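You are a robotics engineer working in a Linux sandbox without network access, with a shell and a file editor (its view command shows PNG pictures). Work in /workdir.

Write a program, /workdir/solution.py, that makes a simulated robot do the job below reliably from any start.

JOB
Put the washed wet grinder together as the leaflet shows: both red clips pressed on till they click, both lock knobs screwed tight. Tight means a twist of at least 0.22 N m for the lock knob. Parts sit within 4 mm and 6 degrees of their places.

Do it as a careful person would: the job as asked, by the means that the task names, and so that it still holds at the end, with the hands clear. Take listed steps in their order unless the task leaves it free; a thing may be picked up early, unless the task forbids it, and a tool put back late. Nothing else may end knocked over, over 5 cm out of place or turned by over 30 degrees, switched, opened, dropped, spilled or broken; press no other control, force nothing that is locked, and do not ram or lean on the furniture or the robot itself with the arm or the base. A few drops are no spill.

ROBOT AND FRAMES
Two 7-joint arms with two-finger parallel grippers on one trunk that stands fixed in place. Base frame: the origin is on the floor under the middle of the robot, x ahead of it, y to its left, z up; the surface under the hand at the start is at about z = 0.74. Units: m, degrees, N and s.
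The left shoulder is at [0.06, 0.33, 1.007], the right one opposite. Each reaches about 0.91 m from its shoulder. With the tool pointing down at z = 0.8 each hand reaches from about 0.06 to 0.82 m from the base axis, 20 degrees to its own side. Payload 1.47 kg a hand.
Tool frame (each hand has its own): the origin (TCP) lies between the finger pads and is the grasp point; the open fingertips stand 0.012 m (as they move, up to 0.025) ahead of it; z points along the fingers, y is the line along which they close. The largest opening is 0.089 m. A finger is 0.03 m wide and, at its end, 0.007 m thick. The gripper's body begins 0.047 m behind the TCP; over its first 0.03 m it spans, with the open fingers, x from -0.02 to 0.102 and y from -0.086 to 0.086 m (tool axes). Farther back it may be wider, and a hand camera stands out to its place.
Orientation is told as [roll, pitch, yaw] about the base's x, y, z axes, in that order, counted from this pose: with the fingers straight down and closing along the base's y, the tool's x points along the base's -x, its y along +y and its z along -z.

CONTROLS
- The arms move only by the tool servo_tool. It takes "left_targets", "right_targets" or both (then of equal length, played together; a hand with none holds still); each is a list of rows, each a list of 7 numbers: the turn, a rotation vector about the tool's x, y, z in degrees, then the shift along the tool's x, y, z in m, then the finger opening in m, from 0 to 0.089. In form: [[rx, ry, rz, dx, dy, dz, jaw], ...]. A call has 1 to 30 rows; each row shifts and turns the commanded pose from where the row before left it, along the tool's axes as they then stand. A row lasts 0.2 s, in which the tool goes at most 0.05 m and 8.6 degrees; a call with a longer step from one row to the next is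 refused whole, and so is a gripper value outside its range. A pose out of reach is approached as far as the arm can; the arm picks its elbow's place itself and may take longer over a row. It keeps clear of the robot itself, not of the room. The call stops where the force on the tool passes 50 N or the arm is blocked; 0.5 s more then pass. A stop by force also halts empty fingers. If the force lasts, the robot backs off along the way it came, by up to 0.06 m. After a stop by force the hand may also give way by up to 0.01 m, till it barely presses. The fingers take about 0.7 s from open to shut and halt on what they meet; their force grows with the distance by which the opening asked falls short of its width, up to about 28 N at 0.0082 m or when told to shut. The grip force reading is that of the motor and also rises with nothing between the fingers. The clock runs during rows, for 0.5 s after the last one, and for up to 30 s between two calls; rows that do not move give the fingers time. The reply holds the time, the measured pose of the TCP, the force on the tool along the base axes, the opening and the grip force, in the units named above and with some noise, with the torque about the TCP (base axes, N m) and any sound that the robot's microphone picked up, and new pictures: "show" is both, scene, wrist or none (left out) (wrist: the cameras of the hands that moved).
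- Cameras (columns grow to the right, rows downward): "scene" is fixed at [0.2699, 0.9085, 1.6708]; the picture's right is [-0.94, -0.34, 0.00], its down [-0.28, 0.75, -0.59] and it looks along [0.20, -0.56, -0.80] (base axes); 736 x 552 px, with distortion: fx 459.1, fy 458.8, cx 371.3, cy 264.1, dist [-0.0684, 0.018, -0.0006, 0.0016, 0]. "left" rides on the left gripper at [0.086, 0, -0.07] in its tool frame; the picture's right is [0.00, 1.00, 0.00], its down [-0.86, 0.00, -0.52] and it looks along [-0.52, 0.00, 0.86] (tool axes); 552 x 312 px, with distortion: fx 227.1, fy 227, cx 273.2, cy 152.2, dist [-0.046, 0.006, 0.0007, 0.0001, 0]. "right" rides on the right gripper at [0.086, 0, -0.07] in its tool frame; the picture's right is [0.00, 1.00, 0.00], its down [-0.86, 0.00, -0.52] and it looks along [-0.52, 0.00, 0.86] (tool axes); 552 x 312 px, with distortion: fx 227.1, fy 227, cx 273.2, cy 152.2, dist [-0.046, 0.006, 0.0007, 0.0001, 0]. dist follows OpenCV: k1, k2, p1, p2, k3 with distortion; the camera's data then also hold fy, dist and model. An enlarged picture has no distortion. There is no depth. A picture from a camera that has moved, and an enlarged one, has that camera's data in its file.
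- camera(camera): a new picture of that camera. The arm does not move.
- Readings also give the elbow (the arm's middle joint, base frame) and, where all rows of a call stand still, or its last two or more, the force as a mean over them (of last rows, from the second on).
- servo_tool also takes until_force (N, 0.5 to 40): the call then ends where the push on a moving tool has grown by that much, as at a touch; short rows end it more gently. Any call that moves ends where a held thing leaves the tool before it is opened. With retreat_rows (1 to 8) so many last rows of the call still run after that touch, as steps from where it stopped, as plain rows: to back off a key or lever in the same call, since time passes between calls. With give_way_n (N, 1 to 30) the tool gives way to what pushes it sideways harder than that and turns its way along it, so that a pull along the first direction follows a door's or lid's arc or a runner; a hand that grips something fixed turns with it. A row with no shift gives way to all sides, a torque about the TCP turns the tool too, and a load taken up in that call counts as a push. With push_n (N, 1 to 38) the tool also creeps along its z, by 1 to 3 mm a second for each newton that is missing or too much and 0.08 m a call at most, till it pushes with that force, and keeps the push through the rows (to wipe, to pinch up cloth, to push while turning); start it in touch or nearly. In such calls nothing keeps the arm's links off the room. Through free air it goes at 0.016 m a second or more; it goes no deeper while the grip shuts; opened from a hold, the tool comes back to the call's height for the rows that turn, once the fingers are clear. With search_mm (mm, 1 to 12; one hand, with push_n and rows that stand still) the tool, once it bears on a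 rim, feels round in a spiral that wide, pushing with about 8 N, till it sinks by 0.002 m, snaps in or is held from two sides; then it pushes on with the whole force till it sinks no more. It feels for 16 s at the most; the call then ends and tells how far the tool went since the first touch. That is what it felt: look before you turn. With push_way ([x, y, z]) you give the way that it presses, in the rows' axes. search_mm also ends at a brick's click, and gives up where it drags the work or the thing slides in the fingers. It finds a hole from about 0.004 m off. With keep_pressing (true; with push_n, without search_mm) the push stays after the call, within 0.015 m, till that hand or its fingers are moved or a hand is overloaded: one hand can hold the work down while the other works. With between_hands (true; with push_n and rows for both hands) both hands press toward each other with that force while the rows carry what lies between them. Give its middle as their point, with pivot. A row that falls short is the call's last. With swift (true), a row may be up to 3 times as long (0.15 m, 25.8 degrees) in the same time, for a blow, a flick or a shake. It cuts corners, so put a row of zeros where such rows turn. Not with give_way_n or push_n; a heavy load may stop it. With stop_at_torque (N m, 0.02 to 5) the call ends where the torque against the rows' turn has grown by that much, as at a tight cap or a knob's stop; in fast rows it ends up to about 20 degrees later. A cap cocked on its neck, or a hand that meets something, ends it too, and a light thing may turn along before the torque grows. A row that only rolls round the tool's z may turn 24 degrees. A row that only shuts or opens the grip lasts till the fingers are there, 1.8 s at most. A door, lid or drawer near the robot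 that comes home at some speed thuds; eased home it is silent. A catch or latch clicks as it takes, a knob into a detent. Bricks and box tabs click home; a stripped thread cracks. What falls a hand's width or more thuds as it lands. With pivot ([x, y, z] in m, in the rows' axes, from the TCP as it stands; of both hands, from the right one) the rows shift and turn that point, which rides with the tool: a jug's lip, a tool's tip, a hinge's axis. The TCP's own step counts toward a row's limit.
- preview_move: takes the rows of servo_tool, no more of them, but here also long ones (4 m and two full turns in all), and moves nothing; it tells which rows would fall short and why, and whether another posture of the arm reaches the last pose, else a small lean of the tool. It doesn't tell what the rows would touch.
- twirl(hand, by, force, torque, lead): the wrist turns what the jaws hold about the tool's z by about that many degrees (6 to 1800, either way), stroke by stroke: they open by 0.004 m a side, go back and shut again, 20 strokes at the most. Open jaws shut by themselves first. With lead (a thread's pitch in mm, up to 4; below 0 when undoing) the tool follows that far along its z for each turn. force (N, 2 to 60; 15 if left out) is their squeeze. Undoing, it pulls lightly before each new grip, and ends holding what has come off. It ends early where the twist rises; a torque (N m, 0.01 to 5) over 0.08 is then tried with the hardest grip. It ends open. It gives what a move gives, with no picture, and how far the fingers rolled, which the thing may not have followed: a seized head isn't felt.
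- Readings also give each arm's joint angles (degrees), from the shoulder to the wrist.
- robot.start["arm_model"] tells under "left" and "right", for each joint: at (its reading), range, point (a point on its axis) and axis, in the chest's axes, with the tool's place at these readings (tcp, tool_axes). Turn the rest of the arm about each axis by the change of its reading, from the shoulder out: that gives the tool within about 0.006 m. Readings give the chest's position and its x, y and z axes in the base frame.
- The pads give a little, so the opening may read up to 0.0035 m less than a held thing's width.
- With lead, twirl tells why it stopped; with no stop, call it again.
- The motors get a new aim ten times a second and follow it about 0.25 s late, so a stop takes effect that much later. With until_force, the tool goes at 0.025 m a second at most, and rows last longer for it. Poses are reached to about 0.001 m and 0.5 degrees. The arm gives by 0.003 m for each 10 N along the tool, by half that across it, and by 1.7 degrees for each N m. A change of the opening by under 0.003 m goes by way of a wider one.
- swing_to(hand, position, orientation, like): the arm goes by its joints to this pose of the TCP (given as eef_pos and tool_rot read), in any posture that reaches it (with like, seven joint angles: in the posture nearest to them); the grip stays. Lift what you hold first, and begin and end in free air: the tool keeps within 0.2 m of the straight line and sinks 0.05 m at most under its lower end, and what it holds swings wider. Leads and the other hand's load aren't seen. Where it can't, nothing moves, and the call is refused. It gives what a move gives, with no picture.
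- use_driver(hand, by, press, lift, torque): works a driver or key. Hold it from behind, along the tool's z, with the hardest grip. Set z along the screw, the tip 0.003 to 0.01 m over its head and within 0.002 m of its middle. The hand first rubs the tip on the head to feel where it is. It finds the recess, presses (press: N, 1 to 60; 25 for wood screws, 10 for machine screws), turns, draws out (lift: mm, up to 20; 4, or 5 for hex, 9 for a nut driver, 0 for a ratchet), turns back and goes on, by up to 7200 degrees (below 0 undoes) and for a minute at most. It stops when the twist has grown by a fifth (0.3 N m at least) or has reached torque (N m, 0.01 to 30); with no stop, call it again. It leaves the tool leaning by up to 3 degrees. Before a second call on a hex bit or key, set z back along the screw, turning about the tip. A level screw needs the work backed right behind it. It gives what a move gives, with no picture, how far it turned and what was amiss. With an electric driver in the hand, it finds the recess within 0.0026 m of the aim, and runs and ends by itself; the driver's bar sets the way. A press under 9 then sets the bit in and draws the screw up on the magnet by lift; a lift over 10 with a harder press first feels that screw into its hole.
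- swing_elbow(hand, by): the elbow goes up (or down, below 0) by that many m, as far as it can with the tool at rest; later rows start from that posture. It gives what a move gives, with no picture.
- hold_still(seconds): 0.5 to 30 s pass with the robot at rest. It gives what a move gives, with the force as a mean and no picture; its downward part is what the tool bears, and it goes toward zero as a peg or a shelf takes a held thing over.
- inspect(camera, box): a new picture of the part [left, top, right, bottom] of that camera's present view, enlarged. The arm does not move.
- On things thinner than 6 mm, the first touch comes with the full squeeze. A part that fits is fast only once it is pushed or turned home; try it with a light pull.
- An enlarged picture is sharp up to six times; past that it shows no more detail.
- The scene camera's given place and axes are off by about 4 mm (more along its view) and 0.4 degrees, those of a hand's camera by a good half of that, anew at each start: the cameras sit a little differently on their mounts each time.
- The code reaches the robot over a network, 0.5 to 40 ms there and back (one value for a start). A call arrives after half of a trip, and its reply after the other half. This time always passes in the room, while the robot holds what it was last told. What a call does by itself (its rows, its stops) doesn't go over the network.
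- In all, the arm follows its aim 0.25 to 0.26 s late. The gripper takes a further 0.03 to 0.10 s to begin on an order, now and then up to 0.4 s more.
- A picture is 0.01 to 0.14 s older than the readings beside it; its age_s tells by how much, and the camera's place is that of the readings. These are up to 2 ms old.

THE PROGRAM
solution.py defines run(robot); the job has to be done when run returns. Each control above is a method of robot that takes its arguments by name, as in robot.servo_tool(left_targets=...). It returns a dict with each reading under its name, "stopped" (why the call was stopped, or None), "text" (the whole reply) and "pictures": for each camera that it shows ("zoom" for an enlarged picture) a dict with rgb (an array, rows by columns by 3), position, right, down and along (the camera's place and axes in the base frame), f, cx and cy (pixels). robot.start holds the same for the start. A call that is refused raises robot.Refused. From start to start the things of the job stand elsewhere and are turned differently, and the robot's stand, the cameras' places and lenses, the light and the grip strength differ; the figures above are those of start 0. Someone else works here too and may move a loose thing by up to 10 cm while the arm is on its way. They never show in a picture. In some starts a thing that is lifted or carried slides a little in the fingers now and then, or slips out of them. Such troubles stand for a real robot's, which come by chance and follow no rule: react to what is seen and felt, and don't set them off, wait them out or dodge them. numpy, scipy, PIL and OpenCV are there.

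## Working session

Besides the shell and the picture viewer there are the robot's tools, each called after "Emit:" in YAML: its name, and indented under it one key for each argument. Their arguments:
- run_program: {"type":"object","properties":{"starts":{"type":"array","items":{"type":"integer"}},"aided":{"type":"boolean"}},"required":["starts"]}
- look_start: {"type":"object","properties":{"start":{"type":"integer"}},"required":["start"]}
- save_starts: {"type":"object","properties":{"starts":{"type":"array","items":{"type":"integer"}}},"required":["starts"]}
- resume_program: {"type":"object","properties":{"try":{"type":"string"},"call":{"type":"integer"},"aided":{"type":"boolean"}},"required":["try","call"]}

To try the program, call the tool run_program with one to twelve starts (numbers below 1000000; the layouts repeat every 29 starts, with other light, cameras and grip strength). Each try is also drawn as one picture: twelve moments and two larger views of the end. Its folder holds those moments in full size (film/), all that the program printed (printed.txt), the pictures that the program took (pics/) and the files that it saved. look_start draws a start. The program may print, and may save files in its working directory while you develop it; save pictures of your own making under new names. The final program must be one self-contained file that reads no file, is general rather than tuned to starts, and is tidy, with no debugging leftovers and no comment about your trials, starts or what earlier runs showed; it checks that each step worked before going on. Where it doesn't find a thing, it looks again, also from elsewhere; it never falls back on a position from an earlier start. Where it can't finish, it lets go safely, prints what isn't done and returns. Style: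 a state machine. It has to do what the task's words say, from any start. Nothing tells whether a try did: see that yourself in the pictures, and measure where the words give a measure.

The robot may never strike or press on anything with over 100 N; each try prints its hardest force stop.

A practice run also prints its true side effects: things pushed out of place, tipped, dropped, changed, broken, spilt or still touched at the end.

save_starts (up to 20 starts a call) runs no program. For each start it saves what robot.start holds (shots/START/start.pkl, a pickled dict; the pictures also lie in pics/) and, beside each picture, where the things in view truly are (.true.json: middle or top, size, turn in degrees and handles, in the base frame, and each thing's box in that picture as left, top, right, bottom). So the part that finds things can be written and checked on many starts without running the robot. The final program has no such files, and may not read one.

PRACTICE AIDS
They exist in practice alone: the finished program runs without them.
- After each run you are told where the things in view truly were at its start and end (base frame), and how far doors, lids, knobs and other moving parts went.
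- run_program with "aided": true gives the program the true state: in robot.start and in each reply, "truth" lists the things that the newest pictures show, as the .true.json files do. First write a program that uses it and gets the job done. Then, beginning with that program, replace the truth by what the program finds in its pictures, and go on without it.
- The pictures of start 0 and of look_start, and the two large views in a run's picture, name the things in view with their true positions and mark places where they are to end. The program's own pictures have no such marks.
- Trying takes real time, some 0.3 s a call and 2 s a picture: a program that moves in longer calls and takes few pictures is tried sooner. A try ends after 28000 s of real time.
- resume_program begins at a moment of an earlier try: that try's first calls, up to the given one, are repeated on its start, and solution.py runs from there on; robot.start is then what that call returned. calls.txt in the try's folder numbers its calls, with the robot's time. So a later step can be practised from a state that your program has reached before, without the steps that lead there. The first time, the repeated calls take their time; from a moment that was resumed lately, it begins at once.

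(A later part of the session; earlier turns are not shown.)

```bash
cd /workdir; ls; wc -l src/*; ls dev; ls runs 2>/dev/null | tail -30
```

```text
dev
pics
runs
shots
solution.py
src
src_old1
src_old2
src_old3
src_old4
start0
   194 src/a_geom.py
   255 src/b_parts.py
   362 src/c_vision.py
   298 src/d_arm.py
   504 src/e_bench.py
    30 src/f_steps.py
   257 src/g_eyes.py
   415 src/h_job.py
     4 src/z_main.py
  2319 total
ba0.py
build.py
cal0_left.npy
cal0_right.npy
collect.py
det.py
detsum.py
dims.py
dims2.py
gaps.py
hook.py
layouts.pkl
lg.sh
lib0.py
mont.py
mount0.pkl
mounts.pkl
off.py
plan_test.py
right_test.py
sub.py
sum.sh
tumble.py
why.py
021_start0
021_start14
021_start8
021_start9
022_start0
022_start14
023_start1
023_start10
023_start11
023_start12
023_start2
023_start3
023_start4
023_start5
023_start6
023_start7
023_start8
023_start9
024_start1
024_start10
024_start11
024_start12
024_start13
024_start2
024_start3
024_start4
024_start5
024_start7
024_start8
024_start9
```

```bash
cd /workdir; cat src/a_geom.py src/b_parts.py
```

```text
import contextlib
import functools
import itertools
import math

import cv2
import numpy as np
from scipy.spatial.transform import Rotation

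MM = 0.001
UP = np.array([0.0, 0.0, 1.0])
TOOL_DOWN = np.diag([-1.0, 1.0, -1.0])


# ---------------------------------------------------------------- poses (4 x 4 matrices)

def pose(position=(0, 0, 0), axes=None):
    out = np.eye(4)
    out[:3, 3] = position
    if axes is not None:
        out[:3, :3] = axes
    return out


def shift(x=0.0, y=0.0, z=0.0):
    return pose((x, y, z))


def turn(axis, degrees):
    c, s = math.cos(math.radians(degrees)), math.sin(math.radians(degrees))
    i, j = {"x": (1, 2), "y": (2, 0), "z": (0, 1)}[axis]
    out = np.eye(4)
    out[i, i], out[i, j], out[j, i], out[j, j] = c, -s, s, c
    return out


def inverse(frame):
    return pose(-frame[:3, :3].T @ frame[:3, 3], frame[:3, :3].T)


def apply(frame, points):
    return np.asarray(points, float) @ frame[:3, :3].T + frame[:3, 3]


def rotation(vector):
    return cv2.Rodrigues(np.asarray(vector, float))[0]


def rotation_vector(axes):
    return Rotation.from_matrix(axes[:3, :3]).as_rotvec()


def angle_between(a, b):
    return math.degrees(math.acos(np.clip((np.trace(a[:3, :3].T @ b[:3, :3]) - 1) / 2, -1, 1)))


def distance(a, b):
    return float(np.linalg.norm(a[:3, 3] - b[:3, 3]))


def heading(frame):
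    return math.degrees(math.atan2(frame[1, 0], frame[0, 0]))


def lean(frame):
    return math.degrees(math.acos(np.clip(frame[2, 2], -1, 1)))


def wrap(degrees, period=360.0):
    return (degrees + period / 2) % period - period / 2


def unit(vectors):
    return vectors / np.maximum(np.linalg.norm(vectors, axis=-1, keepdims=True), 1e-12)


def raised(frame, height):
    return shift(z=height) @ frame


def between(a, b, share):
    swing = rotation(share * rotation_vector(inverse(a) @ b))
    return pose(a[:3, 3] + share * (b[:3, 3] - a[:3, 3]), a[:3, :3] @ swing)


def cross(a, b):
    return a[..., [1, 2, 0]] * b[..., [2, 0, 1]] - a[..., [2, 0, 1]] * b[..., [1, 2, 0]]


def tool_pose(position, yaw=0.0, pitch=0.0, roll=0.0):
    return shift(*position) @ turn("z", yaw) @ turn("y", pitch) @ turn("x", roll) @ pose(axes=TOOL_DOWN)


# ---------------------------------------------------------------- shapes (built in mm, kept in m)

def circle(radius, x=0.0, y=0.0, count=48):
    angles = np.arange(count) * 2 * np.pi / count
    return np.c_[x + radius * np.cos(angles), y + radius * np.sin(angles)]


def rectangle(x0, x1, y0, y1, corner=0.0):
    (x0, x1), (y0, y1) = sorted((x0, x1)), sorted((y0, y1))
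    corners = [(x1 - corner, y1 - corner), (x0 + corner, y1 - corner),
               (x0 + corner, y0 + corner), (x1 - corner, y0 + corner)]
    if not corner:
        return np.array(corners, float)
    arcs = np.radians(np.arange(4)[:, None] * 90 + np.linspace(0, 90, 6))
    return np.concatenate([np.c_[x + corner * np.cos(a), y + corner * np.sin(a)] for (x, y), a in zip(corners, arcs)])


class Shape:
    """Convex solids, and samples of their edges: point, tangent, and the normals of the two faces."""

    def __init__(self, spacing):
        self.spacing = spacing * MM
        self.solids = []
        self.corners = []
        self.point, self.tangent, self.first, self.second = (np.zeros((0, 3)) for _ in range(4))
        self.sharp = np.zeros(0, bool)
        self.contrast = np.zeros(0)

    def add_edges(self, starts, ends, first, second):
        lengths = np.linalg.norm(ends - starts, axis=1)
        counts = np.maximum(1, np.round(lengths / self.spacing)).astype(int)
        edge = np.repeat(np.arange(len(starts)), counts)
        share = np.concatenate([(np.arange(n) + 0.5) / n for n in counts])[:, None]
        self.point = np.r_[self.point, starts[edge] + share * (ends - starts)[edge]]
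        self.tangent = np.r_[self.tangent, unit(ends - starts)[edge]]
        self.first, self.second = np.r_[self.first, first[edge]], np.r_[self.second, second[edge]]
        self.sharp = np.r_[self.sharp, ((first * second).sum(1) < 0.8)[edge]]
        self.contrast = np.r_[self.contrast, np.zeros(len(edge))]

    def loft(self, layers, frame=np.eye(4), edges=True):
        """A convex solid through (outline, height) layers, from the bottom up."""
        rings = [apply(frame, np.c_[outline, np.full(len(outline), z)] * MM) for outline, z in layers]
        cap = np.tile(frame[:3, 2], (len(rings[0]), 1))
        bands = [unit(np.cross(np.roll(a, -1, 0) - a, b - a)) for a, b in zip(rings, rings[1:])]
        normals = np.concatenate(bands + [-cap[:1], cap[:1]])
        anchors = np.concatenate(rings[:-1] + [rings[0][:1], rings[-1][:1]])
        self.solids.append((normals, (normals * anchors).sum(1)))
        self.corners.append(np.concatenate(rings))
        if edges:
            for ring, below, above in zip(rings, [-cap] + bands, bands + [cap]):
                self.add_edges(ring, np.roll(ring, -1, 0), below, above)
            for a, b, band in zip(rings, rings[1:], bands):
                self.add_edges(a, b, np.roll(band, 1, 0), band)
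        return self

    def prism(self, outline, z0, z1, **options):
        return self.loft([(outline, z0), (outline, z1)], **options)

    def box(self, x0, x1, y0, y1, z0, z1, **options):
        return self.prism(rectangle(x0, x1, y0, y1), z0, z1, **options)

    def mark(self, outline, z, contrast=0, facing=1.0):
        """A line on a flat face (a hole's rim, or paint); contrast is 1 where it is brighter outside."""
        ring = np.c_[outline, np.full(len(outline), z)] * MM
        normal = np.tile(UP * facing, (len(ring), 1))
        known = len(self.sharp)
        self.add_edges(ring, np.roll(ring, -1, 0), normal, normal)
        self.sharp[known:] = True
        self.contrast[known:] = contrast * facing
        return self

    def hides(self, points, eye, gap=0.4 * MM):
        """Which points lie in or behind a solid as seen from the eye (all in the shape's frame)."""
        rays = eye - points
        lengths = np.linalg.norm(rays, axis=1)
        rays = rays / lengths[:, None]
        hidden = np.zeros(len(points), bool)
        for normals, offsets in self.solids:
            room = offsets - 0.05 * MM - points @ normals.T
            slope = rays @ normals.T
            slope[np.abs(slope) < 1e-9] = 1e-9
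            crossing = room / slope
            enter = np.where(slope < 0, crossing, gap).max(1)
            leave = np.where(slope > 0, crossing, np.inf).min(1)
            hidden |= (np.maximum(enter, gap) < leave) & (enter < lengths)
        return hidden

    def holds(self, points, margin=0.0):
        """For each point, in how many solids (grown by the margin) it lies."""
        return sum(((points @ normals.T - offsets).max(1) < margin).astype(int) for normals, offsets in self.solids)

    def seen_edges(self, eye):
        """The samples that are a visible outline or crease from the eye, or a mark that isn't seen too obliquely."""
        rays = unit(eye - self.point)
        first, second = (self.first * rays).sum(1), (self.second * rays).sum(1)
        least = 0.25 * (self.first == self.second).all(1)
        index = np.flatnonzero((first * second < 0) | ((first > least) & self.sharp))
        index = index[~self.hides(self.point[index], eye)]
        if len(self.solids) > 1:
            index = index[self.holds(self.point[index], 0.05 * MM) < 2]
        return index


# ---------------------------------------------------------------- the parts (mm, origin under the middle)

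TABLE = 0.74
STUD_X, STUD_Y, STUD_TOP, TOWER_TOP = 172.0, 33.0, 248.0, 222.0
DRUM_FOOT = 53.0, 15.0
STONE_AXIS = shift(z=28 * MM) @ turn("y", 90)
WIPER_BLADE = shift(-1 * MM, 6 * MM) @ turn("z", -34)


def at(x, y, z):
    return shift(x * MM, y * MM, z * MM)


def disc(radius, x=0.0, y=0.0):
    """A coarse outline round a circle, for clearance tests."""
    return circle(radius / math.cos(math.pi / 16), x, y, 16)


def square(half, x=0.0, y=0.0):
    return rectangle(x - half, x + half, y - half, y + half)


def rounded_block(x0, x1, half_width, z0, z1, radius):
    layers = [(rectangle(x0, x1, -half_width, half_width, radius + 0.5), z0)]
    for angle in np.radians([0, 30, 60, 90]):
        inset = radius * (1 - math.cos(angle))
        outline = rectangle(x0 + inset, x1 - inset, inset - half_width, half_width - inset, radius + 0.5 - inset)
        layers.append((outline, z1 - radius * (1 - math.sin(angle))))
    return layers


def base_shapes():
    look = Shape(7).loft(rounded_block(-117, 209, 109, 66, 84, 4.8))
    look.loft(rounded_block(135.5, 207.5, 59.8, 84, TOWER_TOP, 7.5))
    look.mark(circle(102.2, count=96), 84.6, -1).mark(circle(104.95, count=96), 84.6, 1)
    look.spacing = 1.5 * MM
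    look.loft([(square(7.05), 84), (square(7.05), 95.7), (square(5.5), 98)])
    bulk = Shape(8).box(-119, 213, -112, 112, 0, 84).box(135, 208, -60, 60, 84, TOWER_TOP).box(-7, 7, -7, 7, 84, 98)
    for y in (-STUD_Y, STUD_Y):
        stud, tip = circle(4, STUD_X, y, 16), circle(3, STUD_X, y, 16)
        look.loft([(stud, TOWER_TOP), (stud, STUD_TOP - 1.5), (tip, STUD_TOP)])
        bulk.prism(square(4, STUD_X, y), TOWER_TOP, STUD_TOP)
    return look, bulk


def leaflet_shapes():
    look = Shape(10).box(-210, 210, 0, 0.5, 0, 297, frame=shift(z=5 * MM) @ turn("x", -29.5))
    return look, Shape(10).loft([(rectangle(-216, 216, -8, 200), 0), (rectangle(-216, 216, 130, 165), 272)])


def coupler_shapes():
    look = Shape(2).loft([(circle(28), 0), (circle(28), 11.7), (circle(25), 16)])
    return look.mark(square(7.4), 16, 1).mark(square(7.4), 0, facing=-1), Shape(6).prism(disc(28), 0, 16)


def drum_shapes():
    look, bulk = Shape(7), Shape(10)
    look.mark(circle(99, count=96), 110, 1).mark(circle(102, count=96), 110, -1)
    look.spacing = 2 * MM
    look.loft([(circle(6, count=16), 27), (circle(6, count=16), 63), (circle(2.9, count=16), 69)])
    for angle in range(0, 360, 15):
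        bulk.box(99.3, 102, -13.5, 13.5, DRUM_FOOT[1], 110, frame=turn("z", angle))
    bulk.loft([(disc(DRUM_FOOT[0]), 0), (disc(100), DRUM_FOOT[1]), (disc(100), 27)])
    return look, bulk.prism(square(6), 27, 69)


def tipped(frame, angle):
    """The pose of the drum when it is rolled toward its +x, first over the edge of its foot, then of its wall."""
    radius, height = DRUM_FOOT
    knee = math.degrees(math.atan2(height, 102 - radius))
    for edge, share in ((at(radius, 0, 0), min(angle, knee)), (at(102, 0, height), max(0, angle - knee))):
        frame = frame @ edge @ turn("y", share) @ inverse(edge)
    return frame


def bush_shapes():
    return Shape(1.5).prism(circle(11), 0, 12).mark(circle(6.55), 12, 1), Shape(6).prism(disc(11), 0, 12)


def cradle_shapes():
    look, bulk = Shape(3), Shape(8)
    for side in (-1, 1):
        look.box(-85, 85, side * 27, side * 32.4, 0, 7.4).box(side * 73.5, side * 85, -27, 27, 0, 7.4)
        look.box(-7.9, 7.9, side * 12.8, side * 68, 0, 7.4)
        peg = square(3.45, 0, side * 60)
        look.loft([(peg, 7.4), (peg, 31.8), (square(2.3, 0, side * 60), 34.3)])
        look.box(side * 82, side * 85, -4.5, 4.5, 7.4, 61.3).box(side * 73.5, side * 82, -4.5, 4.5, 7.4, 16)
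        look.box(side * 9, side * 24.5, -4.6, 4.6, 5.5, 16)
        for x0, x1, z0, z1 in ((73.5, 85, 7.4, 61.3), (7, 24.5, 5.5, 39.8)):
            for y in (-1, 1):
                cheek, mouth = (rectangle(side * x0, side * x1, y * inner, y * 10.45) for inner in (4.6, 7))
                look.loft([(cheek, z0), (cheek, z1 - 4.4), (mouth, z1)])
        bulk.box(side * 73.5, side * 85, -10.5, 10.5, 0, 61.5).prism(square(4, 0, side * 60), 0, 34.5)
    look.prism(circle(13.5, count=24), 5.5, 39.8).prism(circle(10, count=24), 39.8, 101.5)
    look.spacing = 1.5 * MM
    tang = rectangle(-9, 9, -4, 4)
    look.loft([(tang, 101.5), (tang, 115), (rectangle(-7.2, 7.2, -2.1, 2.1), 118)])
    bulk.box(-85, 85, -32.5, 32.5, 0, 7.5).box(-8, 8, -68, 68, 0, 7.5).box(-24.5, 24.5, -13.5, 13.5, 0, 40)
    return look, bulk.prism(disc(10), 40, 118)


def stone_shapes():
    look = Shape(2).loft([(circle(26.4), -23), (circle(28), -21.4), (circle(28), 21.4), (circle(26.4), 23)], STONE_AXIS)
    for z0, z1 in ((-32, -23), (23, 32)):
        look.prism(circle(4, count=12), z0, z1, frame=STONE_AXIS)
    return look, Shape(8).prism(disc(28), -23, 23, frame=STONE_AXIS).prism(square(4), -32, 32, frame=STONE_AXIS)


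def clip_shapes():
    look = Shape(1.2).box(-8.35, 8.35, -13.4, 13.4, 0, 17.5).mark(rectangle(-5.95, 5.95, -10.9, 10.9), 0, facing=-1)
    return look, Shape(6).box(-8.5, 8.5, -13.5, 13.5, 0, 18)


def wiper_shapes():
    look, bulk = (Shape(spacing).box(-8.8, 8.8, -7.9, 7.9, 0, 44).box(-1.7, 1.7, 0, 29.3, 0, 34, frame=WIPER_BLADE)
                  for spacing in (1.5, 6))
    return look.mark(square(3.9), 0, facing=-1), bulk


def lid_shapes():
    look = Shape(7).mark(circle(104, count=96), 9.8).prism(circle(19.5), 9.8, 24).mark(circle(12), 24, 1)
    return look, Shape(10).prism(disc(104), 0, 10).prism(disc(20), 10, 24)


def arm_shapes():
    look = Shape(4).prism(rectangle(-21.6, 160, -19.9, 19.9, 8), 0, 13).prism(rectangle(148.2, 197.8, -53.6, 53.6, 10), 0, 13)
    look.spacing = 1.5 * MM
    look.mark(rectangle(-9.85, 9.85, -4.9, 4.9), 13, 1)
    for y in (-STUD_Y, STUD_Y):
        look.mark(circle(4.7, STUD_X, y, 20), 13, 1)
    return look, Shape(8).box(-22, 150, -20, 20, 0, 13).box(148, 198, -54, 54, 0, 13)


def knob_shapes():
    look = Shape(2).loft([(circle(15.7), 7), (circle(15.7), 21), (circle(15), 22)]).prism(circle(10), 0, 7)
    return look.mark(circle(4, count=16), 0, facing=-1), Shape(6).prism(disc(16.5), 0, 22)


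def pedestal_shapes():
    shape = Shape(20).prism(disc(70), 0, 330)
    return shape, shape


class Kind:
    """A sort of part: `look` is its shape for the cameras, `bulk` for clearance; it repeats every `period` degrees.

    `tint` is its colour against the worktop: log ratios of brightness, red to green and blue to green.
    `falls` are the ways (tilt, roll) in which it may come to lie if it is dropped."""

    def __init__(self, name, shapes, count, period, tint, falls=()):
        self.name, self.count, self.period, self.tint = name, count, period, np.array(tint)
        self.look, self.bulk = shapes
        corners = np.concatenate(self.bulk.corners)
        self.low, self.high = corners.min(0), corners.max(0)
        self.middle = (self.low + self.high) / 2
        self.radius = float(np.linalg.norm((corners - self.middle)[:, :2], axis=1).max())
        self.box = np.array(list(itertools.product(*zip(self.low, self.high))))
        self.rests = [np.eye(4)] + [self.resting(tilt, roll) for tilt, roll in falls]

    def resting(self, tilt, roll):
        """Its pose on a surface when it is rolled about its own z, then tilted about y."""
        frame = turn("y", tilt) @ turn("z", roll)
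        return raised(frame, -apply(frame, np.concatenate(self.look.corners))[:, 2].min())


BASE = Kind("grinder base", base_shapes(), 1, 360, (0.5, 0.0, 0.0))
LEAFLET = Kind("leaflet", leaflet_shapes(), 1, 360, (0.2, 0.0, 0.0))
COUPLER = Kind("black coupler", coupler_shapes(), 1, 90, (-0.65, 0.0, 0.04), [(90, 0), (180, 0)])
DRUM = Kind("grinder drum", drum_shapes(), 1, 0, (-0.65, 0.0, 0.0))
BUSH = Kind("white bush", bush_shapes(), 1, 0, (0.25, 0.0, 0.0), [(90, 0)])
CRADLE = Kind("roller cradle", cradle_shapes(), 1, 180, (-0.45, -0.38, 0.45))
STONE = Kind("roller stone", stone_shapes(), 2, 180, (-0.4, 0.0, 0.02), [(68.1, 0)])
CLIP = Kind("red clip", clip_shapes(), 2, 180, (-0.4, 0.92, 0.0), [(90, 0), (90, 90), (180, 0)])
WIPER = Kind("green wiper", wiper_shapes(), 2, 360, (-0.55, -0.45, -0.27),
             [(90, 90), (90, 180), (90, -135.7), (90, 12.1), (180, 0)])
LID = Kind("drum lid", lid_shapes(), 1, 0, (-0.2, 0.0, 0.0))
ARM = Kind("lock arm", arm_shapes(), 1, 360, (0.45, 0.0, -0.03))
KNOB = Kind("lock knob", knob_shapes(), 2, 0, (-0.78, 0.0, 0.02), [(90, 0), (50.8, 0), (180, 0)])
PEDESTAL = Kind("arm pedestal", pedestal_shapes(), 2, 0, (0.5, 0.0, 0.0))
LARGE = (BASE, DRUM, LID, ARM)
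SMALL = (CRADLE, WIPER, CLIP, COUPLER, KNOB, STONE, BUSH)


SEEN, CLEAR, SURE = 0.3, 0.37, 0.5


class Thing:
    """A thing in the room: `score` tells how surely it was seen; a fitted part has a `seat` on its `support`.

    It is `upset` if it may have fallen over since it was last looked at from all sides."""

    def __init__(self, kind, frame, score=1.0):
        self.kind, self.frame, self.score, self.upset = kind, frame, score, False
        self.sighting = self.support = self.seat = self.in_hand = None

    @property
    def middle(self):
        return apply(self.frame, self.kind.middle)

    @property
    def top(self):
        return float(apply(self.frame, self.kind.box)[:, 2].max())

    def gap(self, points, cap):
        """The least distance from any of the points to this thing, if under `cap`."""
        local = apply(inverse(self.frame), points)
        local = local[((local > self.kind.low - cap) & (local < self.kind.high + cap)).all(1)]
        if not len(local):
            return cap
        return min(cap, *(float((local @ normals.T - offsets).max(1).min()) for normals, offsets in self.kind.bulk.solids))


# ---------------------------------------------------------------- the hand (tool frame)

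def tip_reach(opening):
    """How far the fingertips stand ahead of the TCP; the linkage swings them forward as it shuts."""
    return math.sqrt(0.055 ** 2 - (0.0355 - (0.089 - opening) / 2) ** 2) - 0.030


def finger_shape(opening, grow=0.0):
    half, tip = opening / 2 / MM, tip_reach(opening) / MM
    knuckle_y = half + np.interp(opening, [0.02, 0.06, 0.089], [52, 47, 41.5])
    knuckle_z = tip - np.interp(opening, [0, 0.02, 0.06, 0.089], [61, 68, 77, 80])
    shape = Shape(5)
    for side in (-1, 1):
        shape.box(-15 - grow, 15 + grow, side * (half - grow), side * (half + 7 + grow), tip - 38, tip + grow)
        shape.box(-8 - grow, 8 + grow, side * (half + 7), side * (half + 14 + grow), tip - 40, tip - 9 + grow)
        shape.loft([(rectangle(-13, 13, side * (half + 3), side * knuckle_y), knuckle_z - 6),
                    (rectangle(-13, 13, side * (half + 3), side * knuckle_y), knuckle_z + 4),
                    (rectangle(-14, 14, side * (half + 3), side * (half + 19)), tip - 39)])
    return shape


def palm_points():
    shape = Shape(7)
    for z0, z1 in ((-75, -47), (-103, -75), (-131, -103), (-160, -131)):
        shape.loft([(rectangle(np.interp(z, [-160, -47], [-38, -20]), np.interp(z, [-160, -47], [38, 29]), -52, 52), z)
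                    for z in (z0, z1)])
    shape.box(-57, -32, -13, 13, -120, -82)
    camera = shift(92 * MM, 0, -83 * MM) @ turn("y", -31)
    shape.box(-13, 13, -13, 13, -13, 13, frame=camera).box(-72, -13, -5, 5, -5, 5, frame=camera)
    return shape.point


PALM = palm_points()


@functools.lru_cache(maxsize=None)
def hand_points(millimetres):
    """Points on the fingertips, and on the rest of the hand, at that opening."""
    points = finger_shape(millimetres * MM).point
    low = points[:, 2] > tip_reach(millimetres * MM) - 0.0385
    return points[low], np.r_[points[~low], PALM]
```

```bash
cd /workdir; cat src/c_vision.py
```

```text
# ---------------------------------------------------------------- pictures

NEAREST = 0.16
UPRIGHT = (np.eye(4),)


class View:
    """A picture with its camera; the mount's correction is shared by all views of that camera."""

    def __init__(self, picture, mount):
        self.rgb = picture["rgb"]
        self.height, self.width = self.rgb.shape[:2]
        self.focal = float(picture["f"]), float(picture.get("fy", picture["f"]))
        self.centre = float(picture["cx"]), float(picture["cy"])
        self.lens = [float(value) for value in picture.get("dist", [0.0] * 5)]
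        axes = np.c_[picture["right"], picture["down"], picture["along"]]
        self.stated = pose(picture["position"], Rotation.from_matrix(axes).as_matrix())
        self.mount = mount
        self.screens = []
        self.smoothed, self.fields = {}, {}

    @property
    def frame(self):
        return self.stated @ self.mount

    @property
    def eye(self):
        return self.frame[:3, 3]

    def pixel_size(self, point):
        return max(apply(inverse(self.frame), point)[2], 0.02) / self.focal[0]

    def pixels(self, x, y, z):
        z = np.maximum(z, 1e-3)
        x, y = x / z, y / z
        if any(self.lens):
            k1, k2, p1, p2, k3 = self.lens
            r2 = np.minimum(x * x + y * y, 4.0)
            gain = 1 + r2 * (k1 + r2 * (k2 + r2 * k3)) + 2 * (p1 * y + p2 * x)
            x, y = x * gain + p2 * r2, y * gain + p1 * r2
        return x * self.focal[0] + self.centre[0], y * self.focal[1] + self.centre[1]

    def project(self, points):
        return np.stack(self.pixels(*np.moveaxis(apply(inverse(self.frame), points), -1, 0)), -1).clip(-9e3, 9e3)

    def ahead(self, points):
        return points[(points - self.eye) @ self.frame[:3, 2] > 0.01]

    def inside(self, pixels, border=2.0):
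        return ((pixels >= border) & (pixels <= [self.width - 1 - border, self.height - 1 - border])).all(-1)

    def screened(self, points, screens=()):
        """Which points are hidden by the fingers or by other things."""
        hidden = np.zeros(len(points), bool)
        for shape, frame in itertools.chain(self.screens, screens):
            back = inverse(frame)
            hidden |= shape.hides(apply(back, points), apply(back, self.eye))
        return hidden

    def silhouette(self, placed):
        """The pixels that (shape, frame) pairs cover."""
        mask = np.zeros((self.height, self.width), np.uint8)
        for shape, frame in placed:
            for corners in shape.corners:
                points = self.ahead(apply(frame, corners))
                if len(points) > 2:
                    hull = cv2.convexHull(np.round(8 * self.project(points)).astype(np.int32))
                    cv2.fillConvexPoly(mask, hull, 1, shift=3)
        return mask

    def image(self, blur):
        if blur not in self.smoothed:
            self.smoothed[blur] = cv2.GaussianBlur(self.rgb.astype(np.float32), (0, 0), blur)
        return self.smoothed[blur]

    def edge_field(self, scale):
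        """The edges' directions (as doubled angles), spread over about `scale` pixels."""
        scale = 2 ** max(0, round(math.log2(scale)))
        if scale not in self.fields:
            image = np.log(self.image(0.5 * scale) + 20)
            across, down = (cv2.Sobel(image, cv2.CV_32F, *order) * scale / 8 for order in ((1, 0), (0, 1)))
            field = np.dstack([(across ** 2 - down ** 2).mean(2), (2 * across * down).mean(2)])
            field /= np.linalg.norm(field, axis=2, keepdims=True) + 0.035 ** 2
            self.fields[scale] = cv2.GaussianBlur(field, (0, 0), 0.6 * scale)
        return self.fields[scale]

    def edge_offsets(self, pixels, normals, contrast, reach):
        """Offset along each normal to the likeliest edge within about `reach` pixels, and its strength."""
        scale = 2 ** max(0, round(math.log2(reach / 3)))
        step = 0.5 * scale
        offsets = np.arange(-math.ceil(2.5 * reach / step) - 2, math.ceil(2.5 * reach / step) + 3) * step
        along = np.c_[-normals[:, 1], normals[:, 0]] * scale
        line = pixels[:, None] + offsets[None, :, None] * normals[:, None]
        profile = sum(lookup(self.image(0.7 * scale), line + k * along[:, None]) for k in (-1.5, 0, 1.5)) / 3
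        change = profile[:, 2:] - profile[:, :-2]
        slope = np.linalg.norm(change, axis=2) * (change.sum(2) * contrast[:, None] >= 0)
        level = cv2.blur(profile.mean(2), (7, 1))[:, 2:-2]
        left, middle, right = slope[:, :-2], slope[:, 1:-1], slope[:, 2:]
        strength = middle / (1.0 + 0.02 * level)
        merit = ((middle >= left) & (middle > right)) * strength / (strength + 3) * np.exp(
            -0.5 * (offsets[2:-2] / reach) ** 2)
        best = np.arange(len(pixels)), merit.argmax(1)
        bend = np.minimum(left[best] - 2 * middle[best] + right[best], -1e-6)
        fine = np.clip(0.5 * (left[best] - right[best]) / bend, -0.5, 0.5)
        return offsets[2:-2][best[1]] + fine * step, strength[best] * (merit[best] > 0)


def lookup(image, pixels, border=cv2.BORDER_REPLICATE):
    return cv2.remap(image, pixels.astype(np.float32), None, cv2.INTER_LINEAR, borderMode=border)


class Match:
    """The visible edges of a placed shape in one view."""

    def __init__(self, view, shape, frame, screens=(), whole=False):
        self.view, self.shape = view, shape
        self.index = index = shape.seen_edges(apply(inverse(frame), view.eye))
        if not whole:
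            points = apply(frame, shape.point[index])
            keep = view.inside(view.project(points), 4)
            self.index = index[keep][~view.screened(points[keep], screens)]
        self.share = len(self.index) / max(len(index), 1)
        self.move(frame)

    def move(self, frame):
        self.points = apply(frame, self.shape.point[self.index])
        self.pixels = self.view.project(self.points)
        ahead = self.points + 0.2 * MM * self.shape.tangent[self.index] @ frame[:3, :3].T
        along = unit(self.view.project(ahead) - self.pixels)
        self.normals = np.c_[-along[:, 1], along[:, 0]]
        self.grain = self.view.pixel_size(self.points.mean(0) if len(self.index) else frame[:3, 3])

    def equations(self, reach):
        """For each sample: the offset to the picture's edge, its weight, and how it follows a shift of the point."""
        reach = max(1.2, reach / self.grain)
        offset, strength = self.view.edge_offsets(self.pixels, self.normals, self.shape.contrast[self.index], reach)
        weight = np.clip((strength - 0.6) / 2.0, 0, 1) / (1 + (offset / (0.7 * reach)) ** 2) ** 2
        gradient = np.stack([((self.view.project(self.points + step) - self.pixels) * self.normals).sum(1)
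                             for step in np.eye(3) * 1e-5], 1) / 1e-5
        return offset, weight / (0.7 ** 2 + (0.35 * MM / self.grain) ** 2), gradient

    def likeness(self, field, columns, rows):
        """How well the picture's edges run like the shape's, for each row of places of the samples."""
        x, y = self.normals.T
        seen = cv2.remap(field, columns.astype(np.float32, copy=False), rows.astype(np.float32, copy=False),
                         cv2.INTER_LINEAR)
        return seen.reshape(len(seen), -1) @ np.float32([x * x - y * y, 2 * x * y]).T.ravel() / len(x)

    def quality(self, blur=0.5 * MM):
        if len(self.index) < 8:
            return 0.0
        return float(self.likeness(self.view.edge_field(blur / self.grain), *self.pixels.T[:, None])[0])


def agreement(kind, frame, views, screens):
    """How well the views bear out that a part stands at this pose, from 0 to 1."""
    matches = [Match(view, kind.look, frame, screens) for view in views]
    return float(np.median([match.quality() for match in matches if len(match.index) >= 8] or [0.0]))


def evidence(kind, frame, views, screens, blur=0.5 * MM):
    """Like agreement, but a pose that accounts for more edges counts for more."""
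    matches = [Match(view, kind.look, frame, screens) for view in views]
    return sum(len(match.index) * (match.quality(blur) - 0.25) for match in matches)


def spread(x, y, z, about_x, about_y, about_z):
    """How unsure a pose is: mm along and degrees about three axes."""
    return np.r_[np.array([x, y, z]) * MM, np.radians([about_x, about_y, about_z])] + 1e-7


def fit(shape, start, views, unsure, reach, screens=(), about=None, mount_unsure=None):
    """Move a shape from `start` till its edges lie on the pictures'; `unsure` is told in the frame `about`.

    With `mount_unsure`, the camera's mount is corrected along the way."""
    about = pose(start[:3, 3]) if about is None else about
    prior = 1 / np.r_[unsure, spread(0, 0, 0, 0, 0, 0) if mount_unsure is None else mount_unsure] ** 2
    mount, mount_start = views[0].mount, views[0].mount.copy()
    state, frame = np.zeros(12), start
    for count, width in enumerate(np.r_[np.geomspace(reach, 0.35 * MM, 8), 0.35 * MM]):
        if count % 3 == 0:
            matches = [match for view in views if len((match := Match(view, shape, frame, screens)).index) > 3]
        normal, pull = np.diag(prior), -prior * state
        for match in matches:
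            match.move(frame)
            offset, weight, gradient = match.equations(width)
            rows = np.hstack([sign * np.c_[gradient @ at[:3, :3], cross(match.points - at[:3, 3], gradient) @ at[:3, :3]]
                              for sign, at in ((1, about @ shift(*state[:3])), (-1, match.view.frame))])
            normal, pull = normal + rows.T @ (rows * weight[:, None]), pull + rows.T @ (weight * offset)
        state += np.linalg.solve(normal, pull)
        frame = about @ pose(state[:3], rotation(state[3:6])) @ inverse(about) @ start
        if mount_unsure is not None:
            mount[:] = mount_start @ pose(state[6:9], rotation(state[9:]))
    return frame


def grid(half, step):
    """Level offsets within a square."""
    line = np.arange(-math.ceil(half / step), math.ceil(half / step) + 1) * step
    return np.stack(np.meshgrid(line, line, [0.0], indexing="ij"), -1)[:, :, 0]


def sweep_edges(view, shape, frames, offsets, step, covered, whole=True):
    """For each frame, the offset at which the shape's edges agree best with the picture: (score, frame), best first."""
    field = view.edge_field(step / view.pixel_size(frames[0][:3, 3])) * (1 - covered)[..., None]
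    shifts = np.ascontiguousarray((offsets @ view.frame[:3, :3]).T[..., None], np.float32)
    found = []
    for frame in frames:
        match = Match(view, shape, frame, whole=whole)
        match.index = match.index[np.linspace(0, len(match.index) - 1, 40).astype(int)]
        match.move(frame)
        local = np.ascontiguousarray(apply(inverse(view.frame), match.points).T[:, None], np.float32)
        scores = match.likeness(field, *view.pixels(*(local + shifts)))
        found.append((float(scores.max()), shift(*offsets[scores.argmax()]) @ frame))
    return sorted(found, key=lambda item: -item[0])


def fit_coarsely(shape, frame, views, unsure):
    """Shift the shape and the camera's mount so that they account for where each view shows the shape."""
    rows, seen = [], []
    for view in views:
        found = sweep_edges(view, shape, [frame], grid(0.021, 1.5 * MM).reshape(-1, 3), 1.5 * MM,
                            view.silhouette(view.screens), whole=False)[0][1]
        ray = view.frame[:3, 2]
        rows.append((np.eye(3) - np.outer(ray, UP) / ray[2])[:2] @ np.c_[np.eye(3)[:, :2], -view.frame[:3, :2]])
        seen.append(found[:2, 3] - frame[:2, 3])
    rows, seen = np.concatenate(rows), np.concatenate(seen)
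    weight = np.ones(len(seen))
    for _ in range(8):
        prior = np.diag((MM / np.r_[unsure[:2], 4 * MM, 4 * MM]) ** 2)
        state = np.linalg.solve(rows.T @ (rows * weight[:, None]) + prior, rows.T @ (weight * seen))
        weight = 1 / (1 + ((rows @ state - seen) / (1.5 * MM)) ** 2)
    views[0].mount[:] = views[0].mount @ shift(*state[2:])
    return shift(*state[:2]) @ frame


def tints(colours):
    logs = np.log(np.asarray(colours, np.float32) + 8)
    return np.stack([logs.mean(-1), logs[..., 0] - logs[..., 1], logs[..., 2] - logs[..., 1]], -1)


def tint_misfit(view, kind, frame, covered):
    """How far the colour within the part's outline is from its own, in units of the usual scatter."""
    outline = view.silhouette([(kind.bulk if kind in (DRUM, LID) else kind.look, frame)])
    width = max(1, round(2 * MM / view.pixel_size(frame[:3, 3])))
    inner, near, far = (change(outline, np.ones((2 * steps * width + 1,) * 2, np.uint8))
                        for change, steps in ((cv2.erode, 1), (cv2.dilate, 2), (cv2.dilate, 9)))
    inner, around = inner > covered, (far > near) > covered
    if inner.sum() < 3 or around.sum() < 3:
        return 9.0
    seen = tints(np.percentile(view.rgb[inner], 75 if kind is BUSH else 50, 0)) - tints(np.median(view.rgb[around], 0))
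    colourful = np.linalg.norm(kind.tint[1:])
    return float(np.linalg.norm((seen - kind.tint) / [0.25, *[0.06 + 0.25 * colourful] * 2]))


def blobs(view, kind, centre, half, covered, count):
    """Places near the centre, at its height, that stand out from their surroundings in the part's colour."""
    places = centre + grid(half, 2.5 * MM)
    pixels = view.project(places)
    free = lookup(1 - covered, pixels, cv2.BORDER_CONSTANT).astype(np.float32)
    free *= places[..., 0] > NEAREST
    colours = lookup(view.image(0.7), pixels)
    colours = tints(cv2.dilate(colours, np.ones((3, 3))) if kind.tint[0] > 0 else colours) * free[..., None]
    size = min(kind.radius, 0.05) / (2.5 * MM)
    weight = cv2.GaussianBlur(free, (0, 0), 0.4 * size)
    colours = cv2.GaussianBlur(colours, (0, 0), 0.4 * size) / (weight[..., None] + 1e-3) * np.float32([1, 3, 3])
    way, merits = unit(kind.tint * [1, 3, 3]), []
    for step in np.round(circle(1.5 * size * (1.5 if kind is CRADLE else 1), count=8)).astype(int):
        contrast = colours - np.roll(colours, step, (0, 1))
        along = contrast @ way
        merit = along - 0.6 * np.linalg.norm(contrast - along[..., None] * way, axis=2)
        merits.append(np.where(np.roll(weight, step, (0, 1)) > 0.3, merit, 0.3 * (kind.tint * [1, 3, 3]) @ way))
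    merit = np.sort(merits, 0)[1:4].mean(0) * (free > 0.5)
    peaks = (merit == cv2.dilate(merit, np.ones((2 * int(size) + 1,) * 2))) & (merit > 0.12 * (kind.tint * [1, 3, 3]) @ way)
    return places[peaks][np.argsort(-merit[peaks])[:count]]


def outlines(view, kind, centre, half, covered, count):
    """Places near the centre where the picture's edges run like those of an upright round part."""
    tile, step = 0.05, 2 * MM
    places = centre + grid(half, 2 * tile).reshape(-1, 3)
    found = [sweep_edges(view, kind.look, [shift(*place)], grid(tile, step).reshape(-1, 3), step, covered)[0]
             for place in places[view.inside(view.project(places), -25) & (places[:, 0] > NEAREST - tile)]]
    return [frame[:3, 3] for score, frame in sorted(found, key=lambda item: -item[0])[:count] if score > 0.25]


class Sighting:
    """A guess at a part's pose, fitted to a view and marked by how well the view bears it out."""

    def __init__(self, view, kind, frame, reach, screens):
        self.view, self.kind = view, kind
        pivot = pose(apply(frame, kind.middle))
        self.frame = fit(kind.look, frame, [view], spread(8, 8, 0, 0, 0, 10), reach, screens, pivot)
        self.line = apply(inverse(view.frame) @ self.frame, kind.middle)
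        match = Match(view, kind.look, self.frame, screens)
        self.share, self.quality = match.share, match.quality()
        self.misfit = tint_misfit(view, kind, self.frame, view.silhouette(screens + view.screens))
        self.score = self.quality - 0.1 * max(0.0, self.misfit - 1.5) - 0.5 * max(0.0, 0.8 - self.share)


def turned(kind, place, angles, rest=UPRIGHT[0]):
    """Poses of a part with its middle over the place, which is on the surface that it rests on."""
    middle = apply(rest, kind.middle) * [1, 1, 0]
    return [shift(*place) @ turn("z", angle) @ shift(*-middle) @ rest for angle in angles]


def reversed_about(frame, point):
    """The pose turned half round the upright through one of its points."""
    pivot = pose(apply(frame, point))
    return pivot @ turn("z", 180) @ inverse(pivot) @ frame


def distinct(found, count):
    """The best of the (score, frame) pairs that are turned well apart."""
    kept = []
    for score, frame in found:
        if score > max(0.12, 0.6 * found[0][0]) and all(angle_between(frame, other) > 25 for other in kept):
            kept.append(frame)
    return kept[:count]


def sight_near(view, kind, place, half, screens, rests=UPRIGHT):
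    """The likeliest poses of a part that rests within `half` of the place."""
    covered = view.silhouette(screens + view.screens)
    step = max(2 * MM, kind.radius / 20, half / 8)
    angles = np.arange(0, kind.period or 1, 1.3 * math.degrees(step / kind.radius))
    frames = [frame for rest in rests
              for frame in turned(kind, place, angles if rest[2, 2] ** 2 > 0.9 else np.arange(0, 360, 10), rest)]
    found = sweep_edges(view, kind.look, frames, grid(half, step).reshape(-1, 3), step, covered)
    return best_first([Sighting(view, kind, frame, step, screens) for frame in distinct(found, 2 + len(rests))])


def sightings(view, kind, centre, half, screens, rests=UPRIGHT):
    """The likeliest poses of parts of a kind that rest within `half` of the centre, at the centre's height."""
    covered = view.silhouette(screens + view.screens)
    if kind in SMALL:
        height = UP * min(kind.middle[2], 0.02)
        places = list(blobs(view, kind, centre + height, half, covered, kind.count + 4) - height)
        if not kind.period:
            places += [place for place in outlines(view, kind, centre, half, covered, kind.count + 2)
                       if all(np.linalg.norm(place - other) > 0.006 for other in places)]
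        near = max(0.008 if len(rests) == 1 else 0.016, 0.4 * kind.radius)
        return best_first([sighting for place in places
                           for sighting in sight_near(view, kind, place, near, screens, rests)[:1]])
    step = 10 * MM
    offsets = grid(half, step).reshape(-1, 3)
    offsets = offsets[view.inside(view.project(centre + offsets), -20) & (centre[0] + offsets[:, 0] > NEAREST)]
    if not len(offsets):
        return []
    angles = np.arange(-130, -50, 4) if kind is LEAFLET else np.arange(0, kind.period or 1, 15 if kind is BASE else 8)
    found = []
    for frame in distinct(sweep_edges(view, kind.look, turned(kind, centre, angles), offsets, step, covered), 2):
        frames = [frame @ turn("z", angle) for angle in (np.arange(-12, 13, 2) if kind.period else [0])]
        frame = sweep_edges(view, kind.look, frames, grid(0.02, 4 * MM).reshape(-1, 3), 4 * MM, covered)[0][1]
        found.append(Sighting(view, kind, frame, 4 * MM, screens))
    return best_first(found)


def best_first(found):
    return sorted(found, key=lambda sighting: -sighting.score)
```

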